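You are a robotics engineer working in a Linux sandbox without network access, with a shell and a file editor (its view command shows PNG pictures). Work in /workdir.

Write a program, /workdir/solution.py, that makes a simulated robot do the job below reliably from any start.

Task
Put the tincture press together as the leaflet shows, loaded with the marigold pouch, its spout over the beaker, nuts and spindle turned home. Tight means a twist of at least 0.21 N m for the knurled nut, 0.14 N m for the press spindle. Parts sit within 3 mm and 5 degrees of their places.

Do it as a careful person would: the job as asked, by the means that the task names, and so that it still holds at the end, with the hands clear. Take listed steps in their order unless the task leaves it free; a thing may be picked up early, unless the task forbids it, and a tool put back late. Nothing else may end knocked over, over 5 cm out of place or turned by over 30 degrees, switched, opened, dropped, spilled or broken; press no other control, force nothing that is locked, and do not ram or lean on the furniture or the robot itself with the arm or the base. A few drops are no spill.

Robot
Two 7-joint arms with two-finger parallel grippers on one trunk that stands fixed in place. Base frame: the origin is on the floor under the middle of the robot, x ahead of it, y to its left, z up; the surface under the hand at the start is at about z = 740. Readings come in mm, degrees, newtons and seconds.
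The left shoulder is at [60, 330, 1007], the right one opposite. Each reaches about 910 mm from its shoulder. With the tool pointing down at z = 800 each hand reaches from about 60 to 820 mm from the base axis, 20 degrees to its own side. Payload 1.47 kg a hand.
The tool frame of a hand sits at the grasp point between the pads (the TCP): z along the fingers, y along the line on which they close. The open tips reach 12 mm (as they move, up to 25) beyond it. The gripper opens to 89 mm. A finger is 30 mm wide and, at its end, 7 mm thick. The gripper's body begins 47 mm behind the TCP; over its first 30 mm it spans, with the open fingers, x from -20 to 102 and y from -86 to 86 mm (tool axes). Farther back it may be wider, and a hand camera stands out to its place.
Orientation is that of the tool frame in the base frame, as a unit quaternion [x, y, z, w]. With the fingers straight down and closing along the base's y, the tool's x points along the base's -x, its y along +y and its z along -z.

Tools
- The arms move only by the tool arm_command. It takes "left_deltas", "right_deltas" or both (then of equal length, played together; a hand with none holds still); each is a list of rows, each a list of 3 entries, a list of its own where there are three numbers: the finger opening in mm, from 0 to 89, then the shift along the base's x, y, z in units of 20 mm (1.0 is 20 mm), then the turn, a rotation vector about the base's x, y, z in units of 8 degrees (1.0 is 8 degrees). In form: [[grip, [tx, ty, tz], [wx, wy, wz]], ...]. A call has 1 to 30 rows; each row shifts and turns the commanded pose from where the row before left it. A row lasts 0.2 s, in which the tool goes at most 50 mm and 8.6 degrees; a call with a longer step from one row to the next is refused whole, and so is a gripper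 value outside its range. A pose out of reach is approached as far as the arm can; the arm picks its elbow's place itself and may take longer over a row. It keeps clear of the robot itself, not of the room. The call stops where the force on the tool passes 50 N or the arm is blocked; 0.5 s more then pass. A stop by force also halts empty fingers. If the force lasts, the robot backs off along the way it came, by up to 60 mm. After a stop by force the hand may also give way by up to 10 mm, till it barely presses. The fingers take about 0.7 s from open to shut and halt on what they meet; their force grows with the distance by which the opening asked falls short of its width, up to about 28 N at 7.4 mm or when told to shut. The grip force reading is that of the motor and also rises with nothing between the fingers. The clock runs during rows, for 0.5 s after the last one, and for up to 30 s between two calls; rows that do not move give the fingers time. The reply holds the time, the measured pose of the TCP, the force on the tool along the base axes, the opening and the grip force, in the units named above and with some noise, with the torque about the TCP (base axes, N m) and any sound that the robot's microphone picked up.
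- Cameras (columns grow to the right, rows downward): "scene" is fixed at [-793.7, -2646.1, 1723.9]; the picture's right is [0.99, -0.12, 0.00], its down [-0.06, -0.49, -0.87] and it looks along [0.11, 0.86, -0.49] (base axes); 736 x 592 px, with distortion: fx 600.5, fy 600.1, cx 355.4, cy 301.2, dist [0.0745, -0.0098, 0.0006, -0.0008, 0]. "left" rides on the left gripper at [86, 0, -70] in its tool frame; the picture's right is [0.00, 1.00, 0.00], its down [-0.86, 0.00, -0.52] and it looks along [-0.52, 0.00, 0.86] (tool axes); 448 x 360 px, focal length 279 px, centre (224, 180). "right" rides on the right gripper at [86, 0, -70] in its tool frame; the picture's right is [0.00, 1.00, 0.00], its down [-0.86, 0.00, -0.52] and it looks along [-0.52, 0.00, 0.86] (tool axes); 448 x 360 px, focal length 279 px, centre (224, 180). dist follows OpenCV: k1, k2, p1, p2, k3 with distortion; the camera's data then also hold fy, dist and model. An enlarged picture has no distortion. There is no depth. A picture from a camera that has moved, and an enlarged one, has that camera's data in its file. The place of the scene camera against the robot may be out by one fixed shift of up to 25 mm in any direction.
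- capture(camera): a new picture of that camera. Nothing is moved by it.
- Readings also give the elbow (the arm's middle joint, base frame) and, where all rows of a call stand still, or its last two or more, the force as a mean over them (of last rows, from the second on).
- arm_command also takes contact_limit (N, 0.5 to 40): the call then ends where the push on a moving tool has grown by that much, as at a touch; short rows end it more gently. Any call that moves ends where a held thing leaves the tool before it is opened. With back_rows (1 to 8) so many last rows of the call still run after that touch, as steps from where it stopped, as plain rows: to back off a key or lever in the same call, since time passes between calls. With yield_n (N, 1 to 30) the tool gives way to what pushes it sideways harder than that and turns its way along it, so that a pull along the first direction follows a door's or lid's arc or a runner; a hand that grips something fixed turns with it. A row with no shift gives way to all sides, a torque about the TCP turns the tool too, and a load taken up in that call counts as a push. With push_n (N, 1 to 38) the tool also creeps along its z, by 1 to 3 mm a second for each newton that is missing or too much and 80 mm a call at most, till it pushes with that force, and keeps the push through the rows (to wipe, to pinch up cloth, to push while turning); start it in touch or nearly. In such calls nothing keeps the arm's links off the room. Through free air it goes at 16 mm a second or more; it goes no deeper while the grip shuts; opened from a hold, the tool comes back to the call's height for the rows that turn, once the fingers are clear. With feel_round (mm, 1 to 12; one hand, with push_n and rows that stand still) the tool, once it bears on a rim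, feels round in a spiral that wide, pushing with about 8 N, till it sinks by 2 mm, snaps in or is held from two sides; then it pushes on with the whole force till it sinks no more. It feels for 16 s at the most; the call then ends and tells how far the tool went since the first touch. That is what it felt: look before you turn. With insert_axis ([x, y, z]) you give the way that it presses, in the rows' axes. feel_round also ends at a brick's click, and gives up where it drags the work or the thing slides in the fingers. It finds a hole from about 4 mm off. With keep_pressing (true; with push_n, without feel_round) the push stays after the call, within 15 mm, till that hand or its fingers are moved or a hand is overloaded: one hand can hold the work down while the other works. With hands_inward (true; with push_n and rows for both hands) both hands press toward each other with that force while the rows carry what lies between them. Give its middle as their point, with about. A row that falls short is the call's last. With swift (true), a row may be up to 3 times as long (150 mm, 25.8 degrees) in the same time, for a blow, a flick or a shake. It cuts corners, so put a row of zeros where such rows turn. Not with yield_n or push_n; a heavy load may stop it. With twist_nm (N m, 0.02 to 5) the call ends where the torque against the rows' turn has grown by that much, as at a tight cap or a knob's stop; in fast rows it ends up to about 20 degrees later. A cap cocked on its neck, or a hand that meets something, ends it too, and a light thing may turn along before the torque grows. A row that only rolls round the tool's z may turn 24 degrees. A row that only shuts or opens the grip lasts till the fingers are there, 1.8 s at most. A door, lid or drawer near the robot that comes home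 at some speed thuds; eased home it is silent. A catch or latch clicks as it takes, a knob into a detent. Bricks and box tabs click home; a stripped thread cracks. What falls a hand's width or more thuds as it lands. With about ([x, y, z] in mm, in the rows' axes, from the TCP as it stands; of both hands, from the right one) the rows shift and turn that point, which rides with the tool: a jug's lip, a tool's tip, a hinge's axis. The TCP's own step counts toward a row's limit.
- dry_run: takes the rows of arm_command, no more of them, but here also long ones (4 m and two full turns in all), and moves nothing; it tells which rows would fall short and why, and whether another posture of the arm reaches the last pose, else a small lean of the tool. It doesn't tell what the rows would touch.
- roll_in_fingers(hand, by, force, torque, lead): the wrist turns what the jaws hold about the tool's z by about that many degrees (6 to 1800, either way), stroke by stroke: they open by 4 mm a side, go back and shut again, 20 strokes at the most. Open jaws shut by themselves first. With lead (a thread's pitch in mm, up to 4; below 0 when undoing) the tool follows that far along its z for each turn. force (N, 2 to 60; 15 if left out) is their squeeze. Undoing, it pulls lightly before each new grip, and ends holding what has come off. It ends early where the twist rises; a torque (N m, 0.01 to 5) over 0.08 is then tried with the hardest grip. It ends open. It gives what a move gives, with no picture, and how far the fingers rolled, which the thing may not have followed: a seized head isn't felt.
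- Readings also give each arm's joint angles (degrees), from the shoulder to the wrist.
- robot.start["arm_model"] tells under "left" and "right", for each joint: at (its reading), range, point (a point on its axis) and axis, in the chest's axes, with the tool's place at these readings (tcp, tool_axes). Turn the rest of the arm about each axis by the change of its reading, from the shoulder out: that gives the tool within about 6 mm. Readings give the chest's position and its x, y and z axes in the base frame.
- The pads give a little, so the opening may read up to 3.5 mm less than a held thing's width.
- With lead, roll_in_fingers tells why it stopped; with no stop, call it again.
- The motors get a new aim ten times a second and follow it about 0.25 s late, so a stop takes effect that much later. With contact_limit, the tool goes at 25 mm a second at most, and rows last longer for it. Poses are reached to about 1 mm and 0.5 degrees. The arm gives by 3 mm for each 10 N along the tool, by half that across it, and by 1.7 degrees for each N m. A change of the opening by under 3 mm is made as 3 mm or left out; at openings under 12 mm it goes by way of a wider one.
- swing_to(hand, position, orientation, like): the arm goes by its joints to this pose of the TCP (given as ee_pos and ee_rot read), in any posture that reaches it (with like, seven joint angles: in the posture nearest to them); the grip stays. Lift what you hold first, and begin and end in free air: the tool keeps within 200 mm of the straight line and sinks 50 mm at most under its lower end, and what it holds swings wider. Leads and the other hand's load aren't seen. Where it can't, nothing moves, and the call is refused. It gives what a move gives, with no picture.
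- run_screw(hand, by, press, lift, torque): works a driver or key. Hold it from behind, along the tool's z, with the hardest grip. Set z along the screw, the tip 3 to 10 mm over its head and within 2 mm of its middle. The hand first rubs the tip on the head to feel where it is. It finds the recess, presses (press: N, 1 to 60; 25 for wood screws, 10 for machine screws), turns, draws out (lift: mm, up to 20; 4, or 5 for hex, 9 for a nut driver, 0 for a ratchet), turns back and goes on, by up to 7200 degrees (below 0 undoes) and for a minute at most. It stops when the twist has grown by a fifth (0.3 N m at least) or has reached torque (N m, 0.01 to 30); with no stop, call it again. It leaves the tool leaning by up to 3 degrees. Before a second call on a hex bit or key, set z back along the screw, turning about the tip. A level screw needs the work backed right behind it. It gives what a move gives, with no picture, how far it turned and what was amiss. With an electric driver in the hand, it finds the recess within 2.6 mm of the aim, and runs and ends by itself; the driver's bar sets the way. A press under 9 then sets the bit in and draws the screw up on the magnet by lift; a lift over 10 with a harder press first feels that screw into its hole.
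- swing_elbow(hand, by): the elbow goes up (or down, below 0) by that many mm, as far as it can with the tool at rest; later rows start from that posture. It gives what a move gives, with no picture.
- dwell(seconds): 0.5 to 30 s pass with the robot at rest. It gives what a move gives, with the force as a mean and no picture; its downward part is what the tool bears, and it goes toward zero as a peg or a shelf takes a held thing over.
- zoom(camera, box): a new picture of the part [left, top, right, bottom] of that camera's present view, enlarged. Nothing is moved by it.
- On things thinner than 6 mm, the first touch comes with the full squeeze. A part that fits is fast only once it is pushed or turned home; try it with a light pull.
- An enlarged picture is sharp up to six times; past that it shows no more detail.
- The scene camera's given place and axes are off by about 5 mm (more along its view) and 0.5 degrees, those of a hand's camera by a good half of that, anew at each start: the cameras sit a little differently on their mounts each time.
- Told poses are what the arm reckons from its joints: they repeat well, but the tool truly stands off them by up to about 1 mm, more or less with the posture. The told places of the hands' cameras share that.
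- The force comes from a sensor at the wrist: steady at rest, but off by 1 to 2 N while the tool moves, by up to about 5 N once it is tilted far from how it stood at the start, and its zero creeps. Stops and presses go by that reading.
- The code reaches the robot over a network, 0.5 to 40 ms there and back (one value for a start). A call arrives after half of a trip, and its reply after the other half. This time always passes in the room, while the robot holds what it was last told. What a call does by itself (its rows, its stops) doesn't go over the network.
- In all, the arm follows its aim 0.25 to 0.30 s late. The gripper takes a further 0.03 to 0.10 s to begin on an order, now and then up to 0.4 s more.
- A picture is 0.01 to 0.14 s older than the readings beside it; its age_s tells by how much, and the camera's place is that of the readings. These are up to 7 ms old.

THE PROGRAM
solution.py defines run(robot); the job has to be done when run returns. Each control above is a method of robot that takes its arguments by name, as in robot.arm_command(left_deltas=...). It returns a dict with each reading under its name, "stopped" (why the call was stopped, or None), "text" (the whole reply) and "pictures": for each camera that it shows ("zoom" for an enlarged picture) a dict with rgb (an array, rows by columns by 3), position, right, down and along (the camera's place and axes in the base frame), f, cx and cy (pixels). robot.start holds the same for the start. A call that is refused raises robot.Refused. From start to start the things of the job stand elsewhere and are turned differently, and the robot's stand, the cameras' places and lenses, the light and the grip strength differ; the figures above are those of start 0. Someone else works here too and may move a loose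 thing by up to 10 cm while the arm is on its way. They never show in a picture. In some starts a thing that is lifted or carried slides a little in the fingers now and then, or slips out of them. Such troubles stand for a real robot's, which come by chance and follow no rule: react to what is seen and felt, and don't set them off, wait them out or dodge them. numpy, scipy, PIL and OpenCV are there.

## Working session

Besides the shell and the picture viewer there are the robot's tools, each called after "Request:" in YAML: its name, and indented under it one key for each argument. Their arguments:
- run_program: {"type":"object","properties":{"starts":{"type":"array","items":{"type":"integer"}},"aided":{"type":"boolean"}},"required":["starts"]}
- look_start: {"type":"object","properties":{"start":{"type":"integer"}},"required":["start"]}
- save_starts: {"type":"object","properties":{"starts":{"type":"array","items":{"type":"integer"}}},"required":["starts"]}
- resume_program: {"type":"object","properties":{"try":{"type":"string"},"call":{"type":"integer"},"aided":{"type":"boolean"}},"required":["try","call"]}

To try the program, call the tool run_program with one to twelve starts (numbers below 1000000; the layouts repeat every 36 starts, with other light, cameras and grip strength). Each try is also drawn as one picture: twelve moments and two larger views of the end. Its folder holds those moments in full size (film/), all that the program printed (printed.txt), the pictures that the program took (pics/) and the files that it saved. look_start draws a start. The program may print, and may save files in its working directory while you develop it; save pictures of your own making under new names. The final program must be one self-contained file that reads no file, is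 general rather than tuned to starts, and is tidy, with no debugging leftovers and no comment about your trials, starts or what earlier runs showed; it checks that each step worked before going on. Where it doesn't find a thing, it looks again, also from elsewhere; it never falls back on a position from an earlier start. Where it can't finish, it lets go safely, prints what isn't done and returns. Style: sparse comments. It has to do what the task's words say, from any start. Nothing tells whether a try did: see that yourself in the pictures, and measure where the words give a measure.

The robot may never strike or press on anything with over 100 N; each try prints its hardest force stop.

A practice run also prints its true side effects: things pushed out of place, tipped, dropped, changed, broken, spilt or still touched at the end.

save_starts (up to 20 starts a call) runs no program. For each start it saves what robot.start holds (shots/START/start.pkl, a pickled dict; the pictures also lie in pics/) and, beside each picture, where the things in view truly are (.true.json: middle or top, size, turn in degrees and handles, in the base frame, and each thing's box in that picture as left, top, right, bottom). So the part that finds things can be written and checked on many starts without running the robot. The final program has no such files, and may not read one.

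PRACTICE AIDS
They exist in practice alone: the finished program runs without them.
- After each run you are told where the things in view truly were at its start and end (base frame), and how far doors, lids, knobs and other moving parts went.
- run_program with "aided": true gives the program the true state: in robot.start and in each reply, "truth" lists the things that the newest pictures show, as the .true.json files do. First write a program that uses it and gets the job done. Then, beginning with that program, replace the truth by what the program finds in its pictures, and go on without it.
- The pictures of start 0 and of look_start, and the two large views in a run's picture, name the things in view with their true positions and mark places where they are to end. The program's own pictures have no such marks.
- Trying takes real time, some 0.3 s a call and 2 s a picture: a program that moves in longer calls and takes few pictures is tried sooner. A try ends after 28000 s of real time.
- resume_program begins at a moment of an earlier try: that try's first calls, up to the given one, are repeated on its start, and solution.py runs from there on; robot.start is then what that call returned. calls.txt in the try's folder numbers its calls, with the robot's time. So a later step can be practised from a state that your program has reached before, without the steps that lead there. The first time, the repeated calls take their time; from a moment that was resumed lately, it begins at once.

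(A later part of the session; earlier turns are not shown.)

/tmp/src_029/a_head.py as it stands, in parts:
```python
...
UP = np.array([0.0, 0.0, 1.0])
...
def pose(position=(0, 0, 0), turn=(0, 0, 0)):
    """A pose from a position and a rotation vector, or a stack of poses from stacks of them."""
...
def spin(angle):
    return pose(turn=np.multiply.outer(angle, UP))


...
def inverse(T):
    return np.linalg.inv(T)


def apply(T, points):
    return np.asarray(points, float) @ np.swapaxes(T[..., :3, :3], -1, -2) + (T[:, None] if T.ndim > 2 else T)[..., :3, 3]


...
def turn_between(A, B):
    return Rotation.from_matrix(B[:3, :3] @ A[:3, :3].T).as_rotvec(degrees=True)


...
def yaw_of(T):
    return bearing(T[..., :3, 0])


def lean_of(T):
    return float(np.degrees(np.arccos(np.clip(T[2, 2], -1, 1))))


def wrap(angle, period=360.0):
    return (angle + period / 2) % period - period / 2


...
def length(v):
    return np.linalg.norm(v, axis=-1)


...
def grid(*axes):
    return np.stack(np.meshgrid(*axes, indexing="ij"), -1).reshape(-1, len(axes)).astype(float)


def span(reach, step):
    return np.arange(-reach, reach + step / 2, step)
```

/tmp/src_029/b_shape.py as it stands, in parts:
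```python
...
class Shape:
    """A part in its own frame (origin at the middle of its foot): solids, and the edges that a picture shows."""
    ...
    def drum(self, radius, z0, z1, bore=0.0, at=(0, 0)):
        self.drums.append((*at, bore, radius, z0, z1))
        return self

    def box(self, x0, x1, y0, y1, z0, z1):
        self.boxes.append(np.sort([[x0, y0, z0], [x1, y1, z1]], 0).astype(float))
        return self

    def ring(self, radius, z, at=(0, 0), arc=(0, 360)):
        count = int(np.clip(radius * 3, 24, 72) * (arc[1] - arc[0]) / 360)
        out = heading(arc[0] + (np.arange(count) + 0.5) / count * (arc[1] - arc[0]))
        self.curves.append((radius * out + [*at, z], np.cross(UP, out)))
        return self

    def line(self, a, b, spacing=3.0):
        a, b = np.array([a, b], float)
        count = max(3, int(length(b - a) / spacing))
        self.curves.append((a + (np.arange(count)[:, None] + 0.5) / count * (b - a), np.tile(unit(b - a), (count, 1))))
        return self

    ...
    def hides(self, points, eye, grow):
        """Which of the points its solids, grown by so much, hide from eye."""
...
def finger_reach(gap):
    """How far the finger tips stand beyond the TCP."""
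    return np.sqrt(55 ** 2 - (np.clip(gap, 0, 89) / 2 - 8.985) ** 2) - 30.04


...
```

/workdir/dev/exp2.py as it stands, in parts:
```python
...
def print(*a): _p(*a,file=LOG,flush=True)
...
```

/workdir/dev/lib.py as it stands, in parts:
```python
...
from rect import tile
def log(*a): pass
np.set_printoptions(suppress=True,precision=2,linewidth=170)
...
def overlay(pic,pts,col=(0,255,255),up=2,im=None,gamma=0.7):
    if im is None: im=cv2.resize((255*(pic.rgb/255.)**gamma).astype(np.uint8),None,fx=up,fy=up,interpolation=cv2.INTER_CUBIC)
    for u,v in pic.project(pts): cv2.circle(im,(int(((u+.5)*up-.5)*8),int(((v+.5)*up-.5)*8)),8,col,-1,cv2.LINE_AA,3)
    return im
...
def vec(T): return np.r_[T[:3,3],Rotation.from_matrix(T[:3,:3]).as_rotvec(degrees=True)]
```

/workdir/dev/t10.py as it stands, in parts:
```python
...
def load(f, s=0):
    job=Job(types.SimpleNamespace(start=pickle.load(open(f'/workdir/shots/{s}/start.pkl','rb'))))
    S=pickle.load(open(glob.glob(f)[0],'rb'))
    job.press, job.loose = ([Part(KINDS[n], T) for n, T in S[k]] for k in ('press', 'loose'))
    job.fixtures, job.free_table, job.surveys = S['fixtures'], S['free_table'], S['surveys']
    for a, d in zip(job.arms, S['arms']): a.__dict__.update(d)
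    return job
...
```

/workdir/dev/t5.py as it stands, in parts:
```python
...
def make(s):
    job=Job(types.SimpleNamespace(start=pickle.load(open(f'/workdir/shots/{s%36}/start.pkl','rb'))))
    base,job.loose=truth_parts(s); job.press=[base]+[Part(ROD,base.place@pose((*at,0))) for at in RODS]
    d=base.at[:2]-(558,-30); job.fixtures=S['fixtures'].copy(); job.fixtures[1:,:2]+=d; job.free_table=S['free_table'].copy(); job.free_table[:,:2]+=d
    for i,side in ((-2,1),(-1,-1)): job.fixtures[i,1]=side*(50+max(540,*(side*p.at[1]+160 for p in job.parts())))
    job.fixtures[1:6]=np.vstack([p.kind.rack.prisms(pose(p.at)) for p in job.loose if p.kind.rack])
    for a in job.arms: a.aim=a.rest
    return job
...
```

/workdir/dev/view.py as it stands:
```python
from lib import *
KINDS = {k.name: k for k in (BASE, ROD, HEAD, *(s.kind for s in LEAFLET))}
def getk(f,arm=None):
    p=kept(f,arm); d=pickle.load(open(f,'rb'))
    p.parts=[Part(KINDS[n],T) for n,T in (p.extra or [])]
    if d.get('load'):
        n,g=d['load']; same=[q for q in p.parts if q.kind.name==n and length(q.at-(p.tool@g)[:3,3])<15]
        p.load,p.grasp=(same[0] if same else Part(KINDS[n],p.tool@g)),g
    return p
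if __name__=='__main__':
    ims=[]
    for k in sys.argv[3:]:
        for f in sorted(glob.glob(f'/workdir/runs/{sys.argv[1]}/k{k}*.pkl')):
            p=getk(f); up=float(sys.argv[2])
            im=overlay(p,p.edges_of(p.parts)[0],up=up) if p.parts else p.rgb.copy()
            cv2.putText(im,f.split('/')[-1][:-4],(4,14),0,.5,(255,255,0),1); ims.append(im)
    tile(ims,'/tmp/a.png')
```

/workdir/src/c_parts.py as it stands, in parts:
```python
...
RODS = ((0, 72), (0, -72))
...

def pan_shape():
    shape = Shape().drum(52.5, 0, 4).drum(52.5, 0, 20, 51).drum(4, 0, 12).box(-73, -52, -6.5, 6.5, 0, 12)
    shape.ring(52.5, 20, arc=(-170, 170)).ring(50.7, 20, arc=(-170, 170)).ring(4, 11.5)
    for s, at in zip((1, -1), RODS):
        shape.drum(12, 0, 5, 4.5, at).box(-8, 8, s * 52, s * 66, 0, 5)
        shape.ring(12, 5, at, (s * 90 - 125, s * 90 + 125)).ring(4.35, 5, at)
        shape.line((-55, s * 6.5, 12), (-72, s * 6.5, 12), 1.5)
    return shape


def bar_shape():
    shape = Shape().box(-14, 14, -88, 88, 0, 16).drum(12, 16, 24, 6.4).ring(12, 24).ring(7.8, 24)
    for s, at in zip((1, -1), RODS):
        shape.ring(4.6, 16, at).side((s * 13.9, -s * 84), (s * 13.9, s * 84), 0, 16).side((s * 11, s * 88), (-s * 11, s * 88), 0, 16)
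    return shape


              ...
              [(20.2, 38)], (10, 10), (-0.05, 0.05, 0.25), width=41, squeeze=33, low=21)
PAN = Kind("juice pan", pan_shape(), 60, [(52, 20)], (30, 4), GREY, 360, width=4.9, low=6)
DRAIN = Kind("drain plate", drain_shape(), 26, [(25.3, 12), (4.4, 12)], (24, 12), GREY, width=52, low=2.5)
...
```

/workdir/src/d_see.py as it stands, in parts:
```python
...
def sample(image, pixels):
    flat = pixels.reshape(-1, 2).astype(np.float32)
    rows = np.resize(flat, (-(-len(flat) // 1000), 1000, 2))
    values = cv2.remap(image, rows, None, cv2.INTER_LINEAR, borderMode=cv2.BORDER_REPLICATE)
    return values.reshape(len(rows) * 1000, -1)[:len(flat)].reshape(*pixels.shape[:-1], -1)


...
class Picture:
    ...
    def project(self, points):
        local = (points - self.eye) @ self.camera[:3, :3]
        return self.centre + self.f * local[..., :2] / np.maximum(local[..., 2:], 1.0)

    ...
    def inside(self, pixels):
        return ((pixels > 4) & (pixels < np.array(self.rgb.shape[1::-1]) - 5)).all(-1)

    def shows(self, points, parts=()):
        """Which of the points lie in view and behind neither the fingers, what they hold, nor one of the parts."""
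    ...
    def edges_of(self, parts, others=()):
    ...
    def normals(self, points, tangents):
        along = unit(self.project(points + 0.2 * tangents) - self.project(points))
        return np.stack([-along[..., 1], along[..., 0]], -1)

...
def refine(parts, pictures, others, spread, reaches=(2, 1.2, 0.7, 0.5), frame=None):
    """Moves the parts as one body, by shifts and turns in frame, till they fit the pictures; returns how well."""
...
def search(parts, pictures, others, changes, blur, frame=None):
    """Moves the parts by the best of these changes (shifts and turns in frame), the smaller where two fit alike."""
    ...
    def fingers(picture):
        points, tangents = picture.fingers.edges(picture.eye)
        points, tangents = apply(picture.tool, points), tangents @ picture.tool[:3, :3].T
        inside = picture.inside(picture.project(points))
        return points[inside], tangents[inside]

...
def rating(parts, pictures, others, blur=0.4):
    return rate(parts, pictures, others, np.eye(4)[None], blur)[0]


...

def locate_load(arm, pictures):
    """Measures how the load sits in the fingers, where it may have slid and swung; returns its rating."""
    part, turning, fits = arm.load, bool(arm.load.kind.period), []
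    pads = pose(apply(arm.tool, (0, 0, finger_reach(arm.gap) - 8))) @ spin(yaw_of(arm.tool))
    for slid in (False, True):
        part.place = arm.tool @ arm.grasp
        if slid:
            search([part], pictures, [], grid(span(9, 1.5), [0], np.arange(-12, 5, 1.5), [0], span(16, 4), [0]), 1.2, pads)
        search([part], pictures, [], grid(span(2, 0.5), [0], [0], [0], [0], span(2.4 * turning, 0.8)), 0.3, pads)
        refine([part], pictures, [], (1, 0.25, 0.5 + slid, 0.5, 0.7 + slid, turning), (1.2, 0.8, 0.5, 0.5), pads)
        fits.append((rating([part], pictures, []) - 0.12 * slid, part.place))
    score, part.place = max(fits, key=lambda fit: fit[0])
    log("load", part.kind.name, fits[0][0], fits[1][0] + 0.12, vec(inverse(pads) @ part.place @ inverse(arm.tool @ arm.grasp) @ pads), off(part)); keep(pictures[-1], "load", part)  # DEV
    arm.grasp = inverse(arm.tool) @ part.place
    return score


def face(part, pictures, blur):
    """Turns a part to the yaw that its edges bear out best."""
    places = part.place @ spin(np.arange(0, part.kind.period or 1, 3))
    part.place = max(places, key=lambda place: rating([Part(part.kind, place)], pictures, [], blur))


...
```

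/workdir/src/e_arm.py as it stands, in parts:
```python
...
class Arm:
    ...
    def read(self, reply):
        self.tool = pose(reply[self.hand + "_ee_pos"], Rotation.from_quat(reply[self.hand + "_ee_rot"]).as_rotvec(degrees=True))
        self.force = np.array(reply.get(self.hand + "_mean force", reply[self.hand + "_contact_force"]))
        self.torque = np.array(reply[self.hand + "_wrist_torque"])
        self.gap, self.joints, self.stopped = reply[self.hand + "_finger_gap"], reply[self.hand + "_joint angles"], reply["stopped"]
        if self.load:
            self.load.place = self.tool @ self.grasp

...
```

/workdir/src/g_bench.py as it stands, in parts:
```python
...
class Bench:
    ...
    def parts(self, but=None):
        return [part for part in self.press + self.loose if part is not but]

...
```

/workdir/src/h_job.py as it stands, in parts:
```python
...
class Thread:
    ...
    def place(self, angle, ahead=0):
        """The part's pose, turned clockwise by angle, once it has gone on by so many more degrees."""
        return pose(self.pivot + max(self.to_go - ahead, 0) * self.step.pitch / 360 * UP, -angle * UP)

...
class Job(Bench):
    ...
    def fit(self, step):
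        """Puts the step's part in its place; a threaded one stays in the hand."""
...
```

```bash
cd /workdir/dev && cat t9.py; ls ../runs/036_start119 | grep load | head -20; python view.py 036_start119 1.5 "*_259_load" "*_263_load" "*_276_load" "*_294_load"
```

```text
from view import *
ims=[]
for r,k in (('036_start141','k022'),('029_start78','k023'),('036_start126','k026'),('036_start119','k031')):
        f=glob.glob(f'/workdir/runs/{r}/{k}*')[0]
        p=getk(f)
        part=p.parts[0]; tool=p.tool
        pads=pose(apply(tool,(0,0,finger_reach(p.gap0)-8)))@spin(yaw_of(tool))
        search([part],[p],[],grid(span(4,.5),span(3,.5),[0],[0],[0],span(4.8,.8)),0.3,pads)
        refine([part],[p],[],(1,1,1,1,1,1),(1.2,.8,.5,.5),pads)
        ims.append(overlay(p,p.edges_of(p.parts)[0],up=2))
cv2.imwrite('/tmp/a.png',np.vstack([np.hstack(ims[:2]),np.hstack(ims[2:])])[...,::-1])
k006_124_load.pkl
k008_128_load.pkl
k009_133_load.pkl
k029_259_load.pkl
k031_263_load.pkl
k032_276_load.pkl
k033_282_load.pkl
k034_288_load.pkl
k035_294_load.pkl
k042_322_load.pkl
k044_326_load.pkl
k045_331_load.pkl
k046_337_load.pkl
k057_441_load.pkl
k059_445_load.pkl
k060_449_load.pkl
k067_479_load.pkl
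k069_483_load.pkl
k070_487_load.pkl
k077_518_load.pkl
```

View /tmp/a.png

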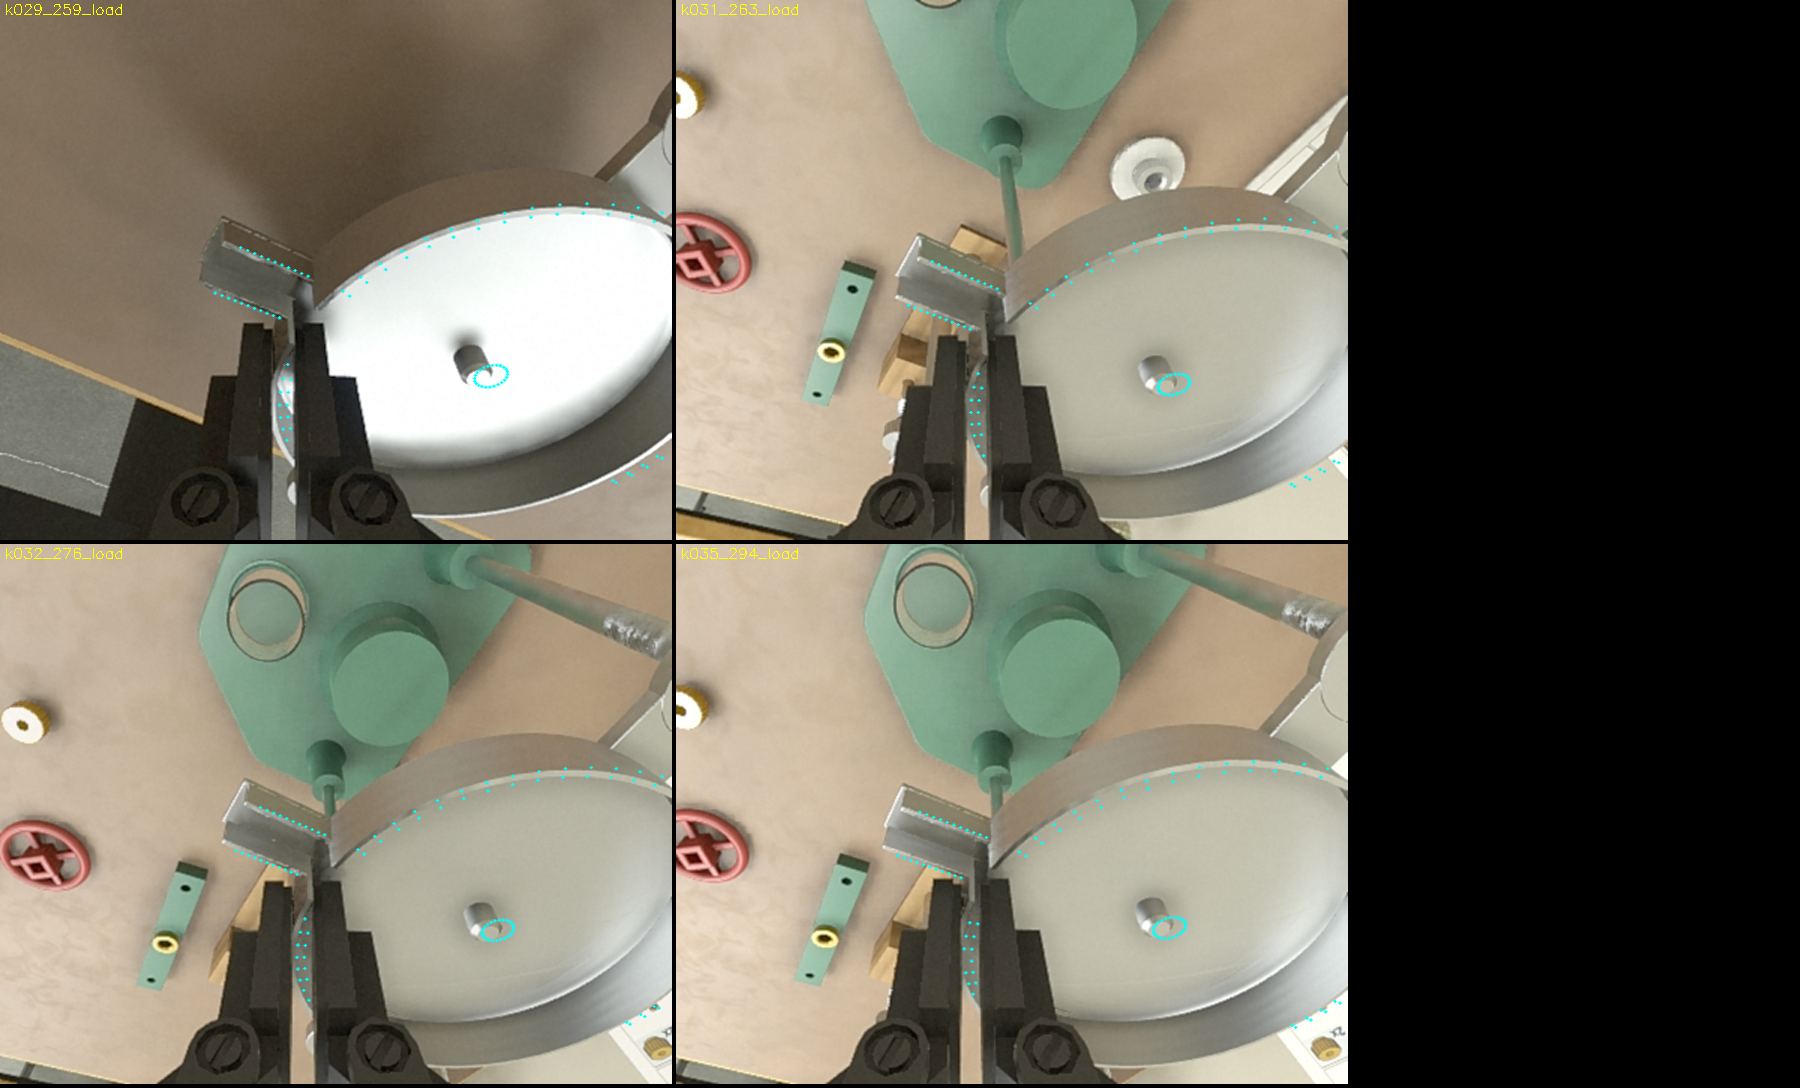

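```bash
cd /workdir/dev && cat > t11.py <<'EOF'
from view import *
def pans(tag):
    out=[]
    for f in sorted(glob.glob(f'/workdir/runs/0[23][0-9]_start*/k*_{tag}.pkl')):
        if f.split('/')[3][:3] not in ('029','036'): continue
        d=pickle.load(open(f,'rb'))
        if d['extra'] and d['extra'][0][0]=='juice pan': out.append(f)
    return out
def padsof(p): return pose(apply(p.tool,(0,0,finger_reach(p.gap0)-8)))@spin(yaw_of(p.tool))
if __name__=='__main__':
    fs=pans('low')+pans('hover')+pans('load'); print(len(fs))
    ims=[]
    for f in pans('low')[:3]+pans('hover')[:3]+pans('load')[::12][:6]:
        p=getk(f); part=p.parts[0]
        if p.load:
            search([part],[p],[],grid(span(4,.5),span(3,.5),[0],[0],[0],span(4.8,.8)),0.3,padsof(p))
            refine([part],[p],[],(1,1,1,1,1,1),(1.2,.8,.5,.5),padsof(p))
        up=5; im=overlay(p,p.edges_of(p.parts)[0],up=up)
        u,v=(p.project(apply(part.place,(-62,0,7)))*up).astype(int)
        im=cv2.copyMakeBorder(im,600,600,600,600,cv2.BORDER_CONSTANT)
        u,v=np.clip((u,v),-300,(2500,2000))
        c=im[v+600-220:v+600+220,u+600-240:u+600+240].copy(); cv2.putText(c,f[14:],(4,14),0,.5,(255,255,0),1); ims.append(c)
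    cv2.imwrite('/tmp/a.png',np.vstack([np.hstack(ims[i:i+4]) for i in (0,4,8)])[...,::-1])
EOF
python t11.py
```

```text
121
```

View /tmp/a.png

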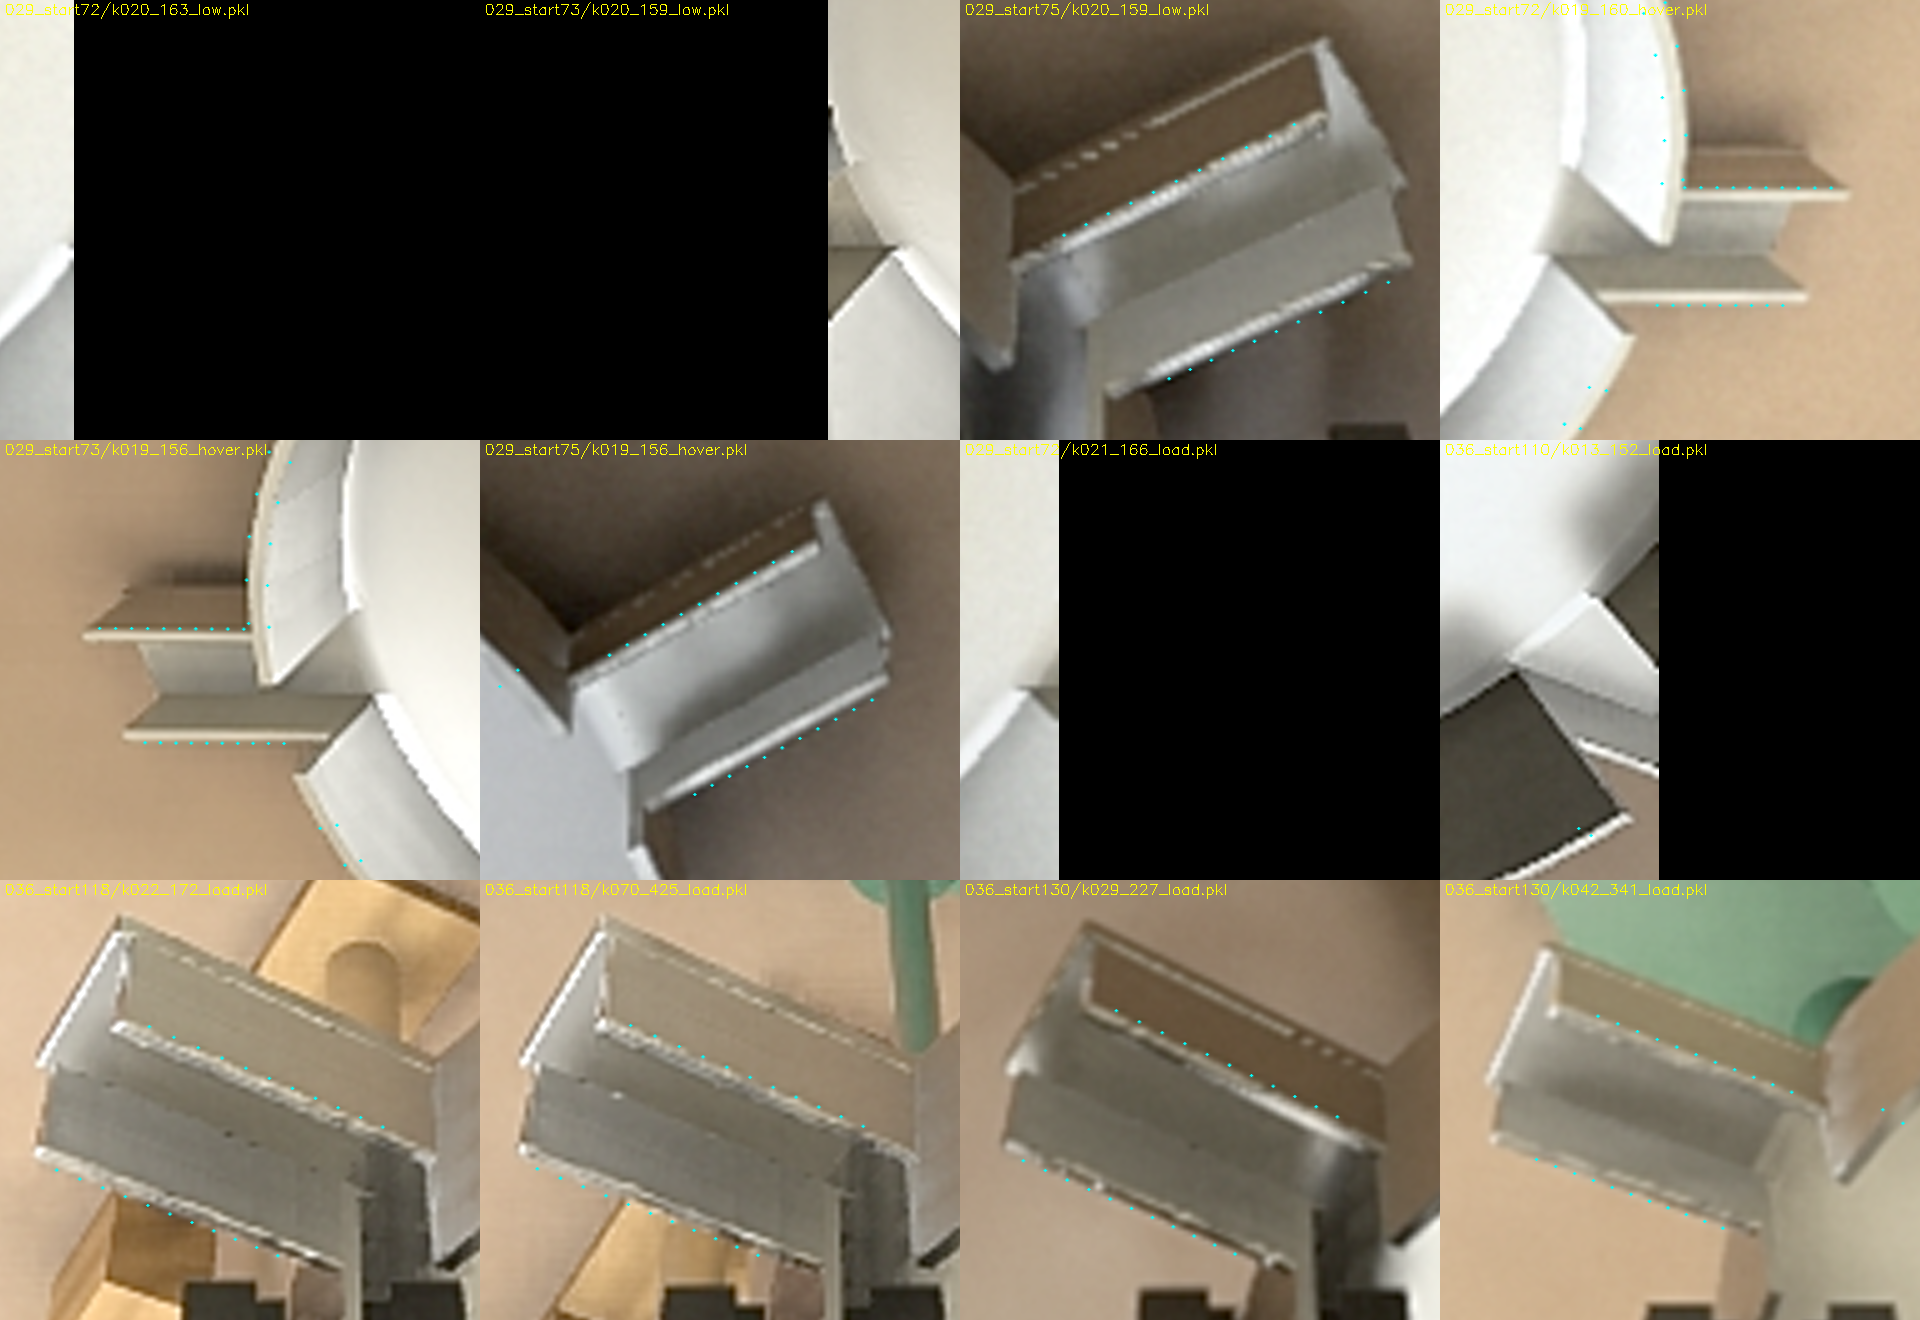

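```bash
cd /workdir/dev && cat > t12.py <<'EOF'
from t11 import *
P=[]
for f in pans('low')+pans('hover')+pans('load')[::4]:
    p=getk(f); part=p.parts[0]
    if p.load:
        search([part],[p],[],grid(span(4,.5),span(3,.5),[0],[0],[0],span(4.8,.8)),0.3,padsof(p))
        refine([part],[p],[],(1,1,1,1,1,1),(1.2,.8,.5,.5),padsof(p))
    else: refine([part],[p],[],(1,1,1,.5,.5,1),(1.2,.8,.5,.5))
    r=rating([part],[p],[])
    if r>.55: P.append((p,part))
print(len(P))
def scan(make,A,B,facing=None):
    M=np.zeros((len(A),len(B)))
    for i,a in enumerate(A):
        for j,b in enumerate(B):
            pts,tg=map(np.vstack,zip(*make(a,b).curves)); tot=n=0
            for p,part in P:
                w=apply(part.place,pts); t=tg@part.place[:3,:3].T
                ok=p.shows(w)if not p.load else p.inside(p.project(w))&~p.fingers.hides(apply(inverse(p.tool),w),apply(inverse(p.tool),p.eye),.8)
                if facing: ok&=facing*(np.cross(t,UP)*(p.eye-w)).sum(1)>10
                if ok.sum()<2: continue
                nn=p.normals(w[ok],t[ok]); px=p.project(w[ok])
                g=length(sample(p.tone,px+.5*nn)-sample(p.tone,px-.5*nn))
                tot+=(g/(g+.3)).sum(); n+=ok.sum()
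            M[i,j]=tot/max(n,1)
    print('     ',' '.join(f'{b:4.1f}' for b in B))
    for a,row in zip(A,M): print(f'{a:5.1f}',' '.join(f'{int(100*v):4d}' for v in row))
ar=np.arange
print('rim'); scan(lambda r,z:Shape().ring(r,z,arc=(-165,165)),ar(50,53.6,.3),ar(19,21.1,.5))
print('foot'); scan(lambda r,z:Shape().ring(r,z,arc=(-165,165)),ar(50.5,53.6,.5),ar(-1,2.1,.5),1)
print('floor'); scan(lambda r,z:Shape().ring(r,z,arc=(-165,165)),ar(47,52.6,.5),ar(2,6.1,1),-1)
sp=lambda y,z:Shape().line((-55,y,z),(-72,y,z),1.5).line((-72,-y,z),(-55,-y,z),1.5)
print('spout top'); scan(sp,ar(4.5,7.6,.25),ar(10.5,13.6,.5))
print('spout bottom'); scan(lambda y,z:sp(-y,z),ar(5,7.6,.5),ar(-1,5,.5),-1)
print('pin'); scan(lambda r,z:Shape().ring(r,z),ar(1.5,4.6,.3),ar(9,15,.5))
EOF
python t12.py
```

```text
55
rim
      19.0 19.5 20.0 20.5 21.0
 50.0   43   45   46   47   49
 50.3   53   60   62   59   55
 50.6   60   70   73   70   60
 50.9   65   71   76   74   67
 51.2   70   69   68   65   69
 51.5   75   72   63   62   70
 51.8   76   77   74   76   73
 52.1   74   77   83   83   76
 52.4   68   73   82   82   74
 52.7   58   65   70   71   62
 53.0   52   54   53   50   48
 53.3   48   45   40   34   35
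 53.6   43   40   32   26   26
foot
      -1.0 -0.5  0.0  0.5  1.0  1.5  2.0
 50.5   46   46   46   44   39   32   27
 51.0   47   49   50   52   52   49   41
 51.5   44   45   47   50   53   58   60
 52.0   40   41   40   41   43   46   52
 52.5   38   38   38   38   38   38   37
 53.0   38   38   39   39   39   40   39
 53.5   37   37   38   38   39   40   40
floor
       2.0  3.0  4.0  5.0  6.0
 47.0   29   33   38   41   44
 47.5   32   36   40   42   47
 48.0   34   38   42   44   51
 48.5   36   40   43   49   55
 49.0   39   44   48   54   60
 49.5   44   48   54   57   66
 50.0   48   53   57   62   71
 50.5   53   57   61   70   72
 51.0   58   62   66   73   57
 51.5   61   65   69   63   43
 52.0   62   64   64   54   47
 52.5   63   63   61   49   49
spout top
      10.5 11.0 11.5 12.0 12.5 13.0 13.5
  4.5   47   49   55   60   58   55   56
  4.8   49   60   68   68   62   56   55
  5.0   59   66   75   74   63   60   56
  5.2   70   73   74   70   68   63   61
  5.5   79   80   71   70   71   71   63
  5.8   81   80   73   72   76   71   61
  6.0   76   78   80   80   76   69   59
  6.2   68   75   84   84   75   65   58
  6.5   59   73   81   80   72   62   55
  6.8   53   63   72   72   65   57   52
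  7.0   51   52   54   57   56   55   53
  7.2   49   45   38   36   45   51   52
  7.5   46   38   28   25   31   43   49
spout bottom
      -1.0 -0.5  0.0  0.5  1.0  1.5  2.0  2.5  3.0  3.5  4.0  4.5
  5.0   52   60   62   60   58   51   48   49   44   32   25   24
  5.5   44   47   57   65   67   63   58   49   50   51   41   31
  6.0   34   36   40   45   58   67   70   68   60   53   50   50
  6.5   38   37   35   32   33   41   57   67   71   69   60   56
  7.0   37   38   38   37   36   34   30   38   54   65   70   69
  7.5   36   37   38   39   39   37   37   35   33   37   52   62
pin
       9.0  9.5 10.0 10.5 11.0 11.5 12.0 12.5 13.0 13.5 14.0 14.5
  1.5   54   51   46   43   40   32   22   18   25   30   29   25
  1.8   53   52   46   44   44   40   34   30   33   33   29   25
  2.1   53   51   47   45   47   51   53   50   42   36   30   26
  2.4   53   51   49   46   51   60   65   64   52   40   32   28
  2.7   52   53   51   51   55   64   70   68   58   44   35   29
  3.0   52   54   56   57   58   62   66   66   59   47   38   30
  3.3   52   55   60   62   58   53   59   62   58   49   39   32
  3.6   54   57   62   64   60   58   58   58   54   47   39   32
  3.9   56   58   61   64   68   66   57   50   47   44   39   34
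  4.2   57   58   59   64   69   67   55   43   41   40   38   33
  4.5   57   56   57   61   64   59   48   38   36   37   36   33
```

```bash
cd /workdir && python - <<'EOF'
import re
p='src/c_parts.py'; s=open(p).read()
old=s[s.index('def pan_shape'):s.index('def bar_shape')]
new='''def pan_shape():
    shape = Shape().drum(52.3, 0, 4).drum(52.3, 0, 20, 51).drum(4, 0, 11.5).box(-73, -52, -6.2, 6.2, 2, 12)
    shape.ring(52.25, 20.1, arc=(-170, 170)).ring(50.8, 20.1, arc=(-170, 170)).ring(2.7, 12).ring(4.05, 11.1)
    for s, at in zip((1, -1), RODS):
        shape.drum(12, 0, 5, 4.5, at).box(-8, 8, s * 52, s * 66, 0, 5)
        shape.ring(12, 5, at, (s * 90 - 125, s * 90 + 125)).ring(4.35, 5, at)
        for y, z in ((6.25, 11.8), (5, 11.8), (6.2, 2.3)):
            shape.line((-55, s * y, z), (-72, s * y, z), 1.5)
    return shape


'''
s=s.replace(old,new); open(p,'w').write(s)
EOF
cd dev && cat > t13.py <<'EOF'
from view import *
import re,time
def cases(runs):
    for d in sorted(sum((glob.glob(f'/workdir/runs/{r}') for r in runs),[])):
        fresh=True
        for line in open(d+'/log.txt'):
            m=re.match(r'\[(\d+) .*?\] (\w+)',line)
            if not m: continue
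            if m[2]=='grip': fresh=True
            if m[2]!='load': continue
            f=glob.glob(f'{d}/k*_{m[1]}_load.pkl')
            t=re.search(r'ERR \[(.*?)\] yaw (\S+) tilt (\S+)/(\S+) true \[(.*?)\]',line)
            if f and t: yield f[0],fresh,np.array(t[5].split(),float),float(t[2]),float(t[3]),np.array(t[1].split(),float)
            fresh=False
def keep(*a):pass
def off(p): return ''
if __name__=='__main__':
    names=sys.argv[2].split(',')
    for f,fresh,true,yawerr,tilt,olderr in cases(sys.argv[1].split(',')):
        p=getk(f); part=p.parts[0]; arm=p.arm
        if not any(n in part.kind.name for n in names): continue
        tyaw=yaw_of(part.place)-yawerr
        if fresh:
            g=p.grasp.copy()
            if part.kind is PAN and f[14:17]<'038': g[1,3]-=2.2*np.sign(g[1,3])
            first=g
        arm.tool=p.tool; arm.grasp=p.grasp=g; arm.load=p.load=part; arm.gap=p.gap0
        t0=time.time(); sc=locate_load(arm,[p]); g=arm.grasp
        pads=pose(apply(arm.tool,(0,0,finger_reach(arm.gap)-8)))@spin(yaw_of(arm.tool))
        e=(part.at-true)@pads[:3,:3]
        print(f[14:-9],part.kind.name[:12],'*' if fresh else ' ',f'{sc:.2f}',vec(inverse(pads)@part.place@inverse(arm.tool@first)@pads).round(1),'err',e.round(1),f'yaw {wrap(yaw_of(part.place)-tyaw,part.kind.period or 1)*bool(part.kind.period):.1f} tilt {tilt:.0f}/{lean_of(part.place):.1f}','old',(olderr@pads[:3,:3]).round(1),f'{time.time()-t0:.1f}s')
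EOF
cd /workdir && python - <<'EOF'
p='src/d_see.py'; s=open(p).read()
old=s[s.index('def locate_load'):s.index('def face')]
new='''def locate_load(arm, pictures):
    """Measures how the load sits in the fingers, where it may have slid and swung; returns its rating."""
    part, turning, fits = arm.load, bool(arm.load.kind.period), []
    pads, before = pose(apply(arm.tool, (0, 0, finger_reach(arm.gap) - 8))) @ spin(yaw_of(arm.tool)), arm.tool @ arm.grasp
    across = grid(span(2, 0.5), span(1, 0.5), [0], [0], [0], span(2.4 * turning, 0.8)), 0.3
    slid = grid(span(5, 0.5), [0], np.arange(-8, 2, 0.5), [0], [0], [0]), 0.3
    swung = grid(span(9, 1.5), [0], np.arange(-12, 5, 1.5), [0], span(16, 4), [0]), 1.2
    closer = grid(span(2.5, 0.5), [0], span(2.5, 0.5), [0], span(3, 1.5), [0]), 0.3
    for searches in ([across], [slid, across], [swung, closer, across]):
        part.place, loose = before, len(searches) > 1
        for changes, blur in searches:
            search([part], pictures, [], changes, blur, pads)
        refine([part], pictures, [], (1, 0.5, 0.5 + loose, 0.5, 0.7 + loose, turning), (1.2, 0.8, 0.5, 0.5), pads)
        moved = length(part.at - before[:3, 3]) + 2 * length(turn_between(before, part.place))
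        fits.append((rating([part], pictures, []), 0.01 * moved, part.place))
    score, _, part.place = max(fits, key=lambda fit: fit[0] - fit[1])
    log("load", part.kind.name, *(fit[0] for fit in fits), vec(inverse(pads) @ part.place @ inverse(before) @ pads), off(part)); keep(pictures[-1], "load", part)  # DEV
    arm.grasp = inverse(arm.tool) @ part.place
    return score


'''
s=s.replace(old,new); open(p,'w').write(s)
EOF
cd dev && sed -i 's/^def log(\*a): pass/def log(*a): pass\ndef keep(*a): pass\ndef off(p): return ""/' lib.py && python t13.py "036*" pan | cut -c1-170
```

```text
036_start110/k013_152 juice pan * 0.55 [-0.7 -0.2 -0.1  0.  -0.  -0.2] err [-0.5  1.1  0.3] yaw 0.4 tilt 0/0.3 old [-0.  -1.7  0.3] 0.1s
036_start110/k014_155 juice pan   0.48 [-0.1 -0.2 -0.1  0.1 -0.  -0.9] err [0.3 1.3 0.7] yaw -0.7 tilt 0/0.1 old [ 1.4 -0.9  1. ] 0.1s
036_start110/k024_187 juice pan * 0.54 [-0.4 -0.1 -0.2 -0.  -0.2  1. ] err [ 0.2 -1.   1.8] yaw -0.4 tilt 0/0.1 old [ 0.1 -3.9  1.5] 0.1s
036_start110/k026_191 juice pan   0.58 [-0.4 -0.1 -0.2  0.1 -0.2  1.1] err [ 0.3 -0.9  1.7] yaw 0.5 tilt 0/0.1 old [ 0.4 -3.6  1.9] 0.1s
036_start110/k027_199 juice pan   0.61 [-0.1 -0.  -0.1  0.1 -0.   0.9] err [-0.8 -0.4  2.4] yaw -0.4 tilt 1/0.3 old [-4.  -3.8 -9. ] 0.1s
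036_start116/k020_169 juice pan * 0.61 [ 0.9  0.2 -0.1 -0.2 -0.   0.9] err [-1.1  0.5  1. ] yaw -0.5 tilt 1/0.4 old [-0.9  2.8  0.9] 0.1s
036_start116/k022_173 juice pan   0.58 [ 0.6  0.3 -0.4 -0.3  0.2  0.8] err [-0.4  0.9  1.6] yaw 0.0 tilt 1/0.4 old [-2.3  3.  -1.1] 0.1s
036_start116/k023_196 juice pan   0.44 [ 1.4 -0.3 -4.9 -0.3  0.2  2.4] err [ 0.7  0.4 23.1] yaw 1.5 tilt 14/1.0 old [-2.8  3.2 18.9] 0.1s
036_start116/k024_224 juice pan   0.35 [ -0.3  -0.4 -10.3  -0.7   0.2   2.6] err [ 3.4  0.3 29.4] yaw 1.9 tilt 19/9.6 old [-5.2  3.2 32.5] 0.1s
036_start116/k034_255 juice pan * 0.62 [ 1.   0.4 -0.1 -0.2  0.   2.7] err [-1.6  0.3  1. ] yaw 0.3 tilt 0/0.3 old [-1.3  2.6  0.8] 0.1s
036_start116/k036_259 juice pan   0.58 [ 1.   0.5 -0.1 -0.3  0.2  2.7] err [-0.7  0.8  0.7] yaw 0.5 tilt 0/0.2 old [-0.5  2.5  0.8] 0.1s
036_start118/k020_168 juice pan * 0.65 [ 0.4 -0.3  0.2 -0.2  0.3  0.1] err [-1.5 -0.9  1.5] yaw 0.1 tilt 0/0.3 old [-0.7 -3.7  1. ] 0.1s
036_start118/k022_172 juice pan   0.56 [ 0.5 -0.2  0.3 -0.   0.4  0. ] err [-0.9  0.4  2. ] yaw 0.1 tilt 1/0.6 old [-1.2 -1.8  1.4] 0.1s
036_start118/k023_200 juice pan   0.47 [-0.1  1.  -8.   0.1  0.4  2. ] err [ 2.6  0.6 20.2] yaw 2.8 tilt 13/0.7 old [-3.8 -2.3 15.4] 0.1s
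036_start118/k024_236 juice pan   0.44 [-3.3  0.3 -1.8 -0.1 -0.6  2.8] err [-2.3  0.1 15.9] yaw -0.5 tilt 8/4.1 old [-3.6 -2.2  6. ] 0.1s
036_start118/k025_240 juice pan   0.66 [-3.5 -0.7 -4.9 -0.4 -3.8  5.1] err [ 0.6 -1.5 26.1] yaw 3.9 tilt 16/15.8 old [-1.1 -3.6 18.7] 0.1s
036_start118/k043_291 juice pan * 0.67 [-0.  -0.1  0.   0.1  0.5  0.4] err [-1.4 -0.4  1.6] yaw -0.0 tilt 0/0.6 old [-0.3 -2.9  1.3] 0.1s
036_start118/k045_295 juice pan   0.57 [ 0.2  0.  -0.   0.1  0.2  0.5] err [-0.2  0.2  2.3] yaw -0.1 tilt 1/0.4 old [ 0.4 -2.7  2.1] 0.1s
036_start118/k046_324 juice pan   0.49 [-1.7  1.  -8.4  0.2 -0.2  3.1] err [ 1.6  1.6 20.7] yaw 1.0 tilt 14/0.5 old [-4.7 -1.9 17.2] 0.1s
036_start118/k047_351 juice pan   0.55 [-4.1 -0.2 -3.4 -0.3 -4.3  4.1] err [ 0.7 -0.6 16.9] yaw 1.0 tilt 12/12.3 old [-10.1  -3.4  11.2] 0.1s
036_start118/k048_356 juice pan   0.68 [-2.8 -0.2  0.1  0.1 -1.4  3.9] err [-1.2 -1.  12.8] yaw -0.3 tilt 8/5.4 old [-12.2  -4.2   5. ] 0.1s
036_start118/k066_407 juice pan * 0.66 [ 0.  -0.2  0.1 -0.1  0.2  0.1] err [-1.  -1.3  1.2] yaw -0.4 tilt 0/0.2 old [-1.  -4.   1.1] 0.1s
036_start118/k068_411 juice pan   0.57 [ 0.1 -0.1  0.   0.   0.2  0. ] err [-0.4 -0.1  1.8] yaw -0.2 tilt 1/0.5 old [ 0.3 -2.5  1.8] 0.1s
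036_start118/k069_419 juice pan   0.58 [ 0.3 -0.1  0.1  0.1  0.3  0. ] err [-0.1  0.7  1.7] yaw 0.3 tilt 0/0.2 old [ 1.  -1.6  1.7] 0.1s
036_start118/k070_425 juice pan   0.59 [ 0.2 -0.1  0.1  0.   0.4 -0.2] err [ 0.1 -0.1  1.7] yaw 0.1 tilt 0/0.3 old [ 0.3 -2.1  1.4] 0.1s
036_start118/k071_433 juice pan   0.57 [ 0.7  0.1  0.2 -0.1  0.8 -0.2] err [0.1 0.5 4. ] yaw 0.1 tilt 1/0.8 old [ 0.4 -1.7  3.6] 0.1s
036_start119/k029_259 juice pan * 0.59 [-0.8  0.2 -0.7 -0.   0.5  1.3] err [ 0.4 -0.1  1.7] yaw 0.6 tilt 1/0.4 old [ 1.3 -3.1  2.4] 0.1s
036_start119/k031_263 juice pan   0.63 [-0.8 -0.  -0.7  0.1  0.3  1.3] err [-0.4 -0.8  2.8] yaw 0.8 tilt 1/0.5 old [ 1.1 -3.3  3.7] 0.1s
036_start119/k032_276 juice pan   0.63 [-0.6 -0.1 -0.5  0.2  0.4  1.1] err [ 0.3 -1.2  3.1] yaw 0.5 tilt 1/0.6 old [ 1.4 -3.6  3.5] 0.1s
036_start119/k033_282 juice pan   0.64 [-0.6 -0.1 -0.4  0.3  0.6  1.1] err [ 0.4 -1.   2.6] yaw 0.1 tilt 1/0.8 old [ 1.7 -2.9  3.1] 0.1s
036_start119/k034_288 juice pan   0.64 [-0.4 -0.1 -0.3  0.3  0.9  0.9] err [ 0.3 -0.9  3.6] yaw -0.2 tilt 2/1.2 old [ 1.3 -2.9  3.6] 0.1s
036_start119/k035_294 juice pan   0.64 [-3.1 -0.1 -1.1  0.4  1.7  4.1] err [-0.7 -1.1  3.3] yaw -0.4 tilt 2/1.9 old [ 1.  -3.3  4.5] 0.1s
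036_start126/k013_147 juice pan * 0.47 [ 0.2 -0.1 -0.3  0.3 -0.1 -0. ] err [1.5 0.4 0.7] yaw 0.0 tilt 1/0.5 old [ 1.7 -1.6  1.7] 0.1s
036_start126/k014_150 juice pan   0.69 [ 0.2 -0.1 -0.5  0.4  0.   0. ] err [0.8 0.6 2.5] yaw 0.7 tilt 1/0.6 old [ 1.2 -1.8  3.4] 0.1s
036_start126/k024_180 juice pan * 0.58 [-0.5  0.  -0.6 -0.2  0.1 -0.4] err [-0.6  0.9  2.1] yaw 0.1 tilt 1/0.4 old [0.3 2.8 3.2] 0.1s
036_start126/k026_184 juice pan   0.55 [-0.4  0.1 -0.6 -0.2  0.2 -0.3] err [0.1 1.3 2.5] yaw -0.6 tilt 2/0.3 old [0.5 3.1 3.1] 0.1s
036_start130/k029_227 juice pan * 0.71 [-0.1 -0.4  0.1  0.   0.1 -0.3] err [-1.6 -2.8 -0.7] yaw -0.4 tilt 0/0.1 old [-0.8 -3.7 -0.6] 0.1s
036_start130/k031_231 juice pan   0.62 [-0.1 -0.3  0.1  0.2  0.2 -0.3] err [-1.  -1.5  0.8] yaw 0.1 tilt 0/0.6 old [-0.4 -3.   1.1] 0.1s
036_start130/k032_258 juice pan   0.40 [-1.2  0.1 -6.2  0.2  0.3  2.2] err [-0.1 -2.  15. ] yaw 0.4 tilt 6/0.9 old [-1.9 -4.1 18.9] 0.1s
036_start130/k033_266 juice pan   0.68 [-1.9 -0.1 -9.9  0.1  7.1  2.4] err [-2.1 -1.5  1.7] yaw -0.0 tilt 2/0.1 old [-0.9 -3.5  8.8] 0.1s
036_start130/k034_288 juice pan   0.53 [-4.  -1.3 -9.8 -0.1  6.9  4.8] err [-2.5 -3.3 10.6] yaw 1.4 tilt 6/0.6 old [-0.8 -3.9 17.8] 0.1s
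036_start130/k035_296 juice pan   0.54 [-3.5 -0.8 -9.7 -0.2  6.7  4.8] err [-2.5 -3.  10.7] yaw 0.6 tilt 6/1.2 old [-2.5 -3.8 10.4] 0.1s
036_start130/k036_304 juice pan   0.63 [ -4.5  -0.9 -13.5  -0.3   3.2   5.6] err [-1.4 -3.1  4.8] yaw 2.3 tilt 5/3.4 old [-2.1 -4.   8.1] 0.1s
036_start130/k037_310 juice pan   0.63 [ -4.2   0.  -13.5  -0.4   3.1   5.4] err [-1.  -2.3  5.1] yaw 1.5 tilt 5/3.4 old [-2.1 -4.1  7.8] 0.1s
036_start130/k038_317 juice pan   0.61 [ -4.1   0.3 -13.4  -0.4   3.3   5.5] err [-1.1 -1.6  5.4] yaw 1.6 tilt 5/3.2 old [-2.5 -3.6  8.3] 0.1s
036_start130/k039_323 juice pan   0.58 [ -3.8   0.5 -13.4  -0.6   3.4   5.5] err [-0.7 -1.7  5.5] yaw 2.0 tilt 5/3.7 old [-1.9 -3.7  7.6] 0.1s
036_start130/k040_329 juice pan   0.59 [ -3.6   0.8 -13.4  -0.7   3.5   5.6] err [-0.1 -1.1  5.7] yaw 1.5 tilt 5/3.6 old [-1.9 -3.5  7.5] 0.1s
036_start130/k041_335 juice pan   0.58 [ -3.5   0.7 -13.4  -0.7   3.6   5.7] err [ 0.  -1.5  6.8] yaw 1.8 tilt 5/4.1 old [-1.9 -3.8  8.4] 0.1s
036_start130/k042_341 juice pan   0.57 [ -3.6   0.5 -13.5  -0.7   3.8   5.7] err [-0.2 -1.4  6.4] yaw 2.2 tilt 5/4.1 old [-2.  -3.3  8.1] 0.1s
036_start130/k043_347 juice pan   0.57 [ -3.5   0.8 -13.4  -0.7   3.9   5.6] err [-0.4 -1.8  6. ] yaw 2.2 tilt 5/3.7 old [-2.1 -3.8  7.1] 0.1s
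036_start130/k044_353 juice pan   0.60 [ -3.6   0.7 -13.5  -0.7   4.1   5.8] err [ 0.3 -1.7  5.5] yaw 1.8 tilt 5/3.6 old [-1.7 -3.9  6.9] 0.1s
036_start130/k045_357 juice pan   0.62 [ -4.1   0.7 -14.2  -0.6   4.5   6. ] err [-0.5 -2.1  6.1] yaw 2.0 tilt 6/3.4 old [-1.4 -3.9  3.8] 0.1s
036_start130/k055_388 juice pan * 0.71 [-0.2 -0.4 -0.   0.   0.1 -0.9] err [-1.3 -1.7 -0.1] yaw -0.2 tilt 0/0.3 old [-1.  -3.2  0.6] 0.1s
036_start130/k057_392 juice pan   0.63 [-0.1 -0.4 -0.   0.2  0.2 -1. ] err [-1.2 -1.4 -0.1] yaw -0.5 tilt 0/0.5 old [-0.5 -2.7  0.2] 0.1s
036_start141/k020_168 juice pan * 0.63 [-0.   0.1 -0.   0.1 -0.   0. ] err [-0.7  1.5  0.7] yaw 0.1 tilt 0/0.2 old [-0.7 -0.2  0.9] 0.1s
036_start141/k022_173 juice pan   0.59 [-0.1  0.1 -0.   0.3 -0.1  0.2] err [1.1 0.6 0.5] yaw 0.2 tilt 1/0.5 old [ 1.2 -1.2  0.7] 0.1s
036_start141/k023_217 juice pan   0.63 [-2.3  0.5 -9.8  0.4  9.6 -0.6] err [-3.   0.7 14.7] yaw -0.6 tilt 16/9.2 old [-3.1 -1.3 11.1] 0.1s
036_start141/k024_249 juice pan   0.60 [ -3.9   0.9 -12.4   0.4  15.   -0.8] err [-2.7  0.8 11.5] yaw -0.3 tilt 15/6.4 old [-2.5 -1.9  7.5] 0.1s
036_start141/k025_279 juice pan   0.57 [ -4.9   1.8 -12.7   0.3  15.   -0.3] err [-2.2  1.6 11. ] yaw 0.4 tilt 13/2.1 old [-1.5 -2.   6.7] 0.1s
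036_start141/k026_300 juice pan   0.50 [ -6.9   2.5 -13.9   0.5  15.2  -1.9] err [-2.1  3.6 14.4] yaw -0.7 tilt 16/2.2 old [-1.7 -0.3 10.8] 0.1s
036_start141/k027_318 juice pan   0.55 [ -6.    2.  -14.2   0.6  18.6  -2.7] err [-3.3  3.1 14.2] yaw -1.3 tilt 16/5.6 old [-3.  -0.8 10.8] 0.1s
036_start141/k028_342 juice pan   0.56 [ -6.5   1.6 -17.1   0.6  19.1  -2.4] err [-2.2  3.  10. ] yaw -1.9 tilt 13/6.0 old [-1.3 -0.4 16.5] 0.1s
036_start141/k029_387 juice pan   0.43 [ -5.2   1.6 -16.3   0.9  19.3  -2.2] err [ 1.5  2.4 17.1] yaw -2.0 tilt 15/2.0 old [-2.3 -1.  22. ] 0.1s
036_start141/k030_421 juice pan   0.38 [ -3.5   2.4 -17.    1.1  19.3  -1.2] err [ 4.8  3.3 15.9] yaw -1.9 tilt 11/14.2 old [-1.1 -1.3 15.4] 0.1s
036_start141/k031_454 juice pan   0.42 [ -7.    2.7 -23.2   0.9  19.2   1.4] err [ 5.   3.1 16.5] yaw 0.4 tilt 11/22.4 old [-0.7 -1.8 15.3] 0.1s
036_start141/k032_487 juice pan   0.25 [ -2.1   4.  -24.    1.3  19.2  -0.9] err [ 7.4  0.8 29.9] yaw -2.0 tilt 16/30.3 old [ 5.3 -5.  15.9] 0.1s
```

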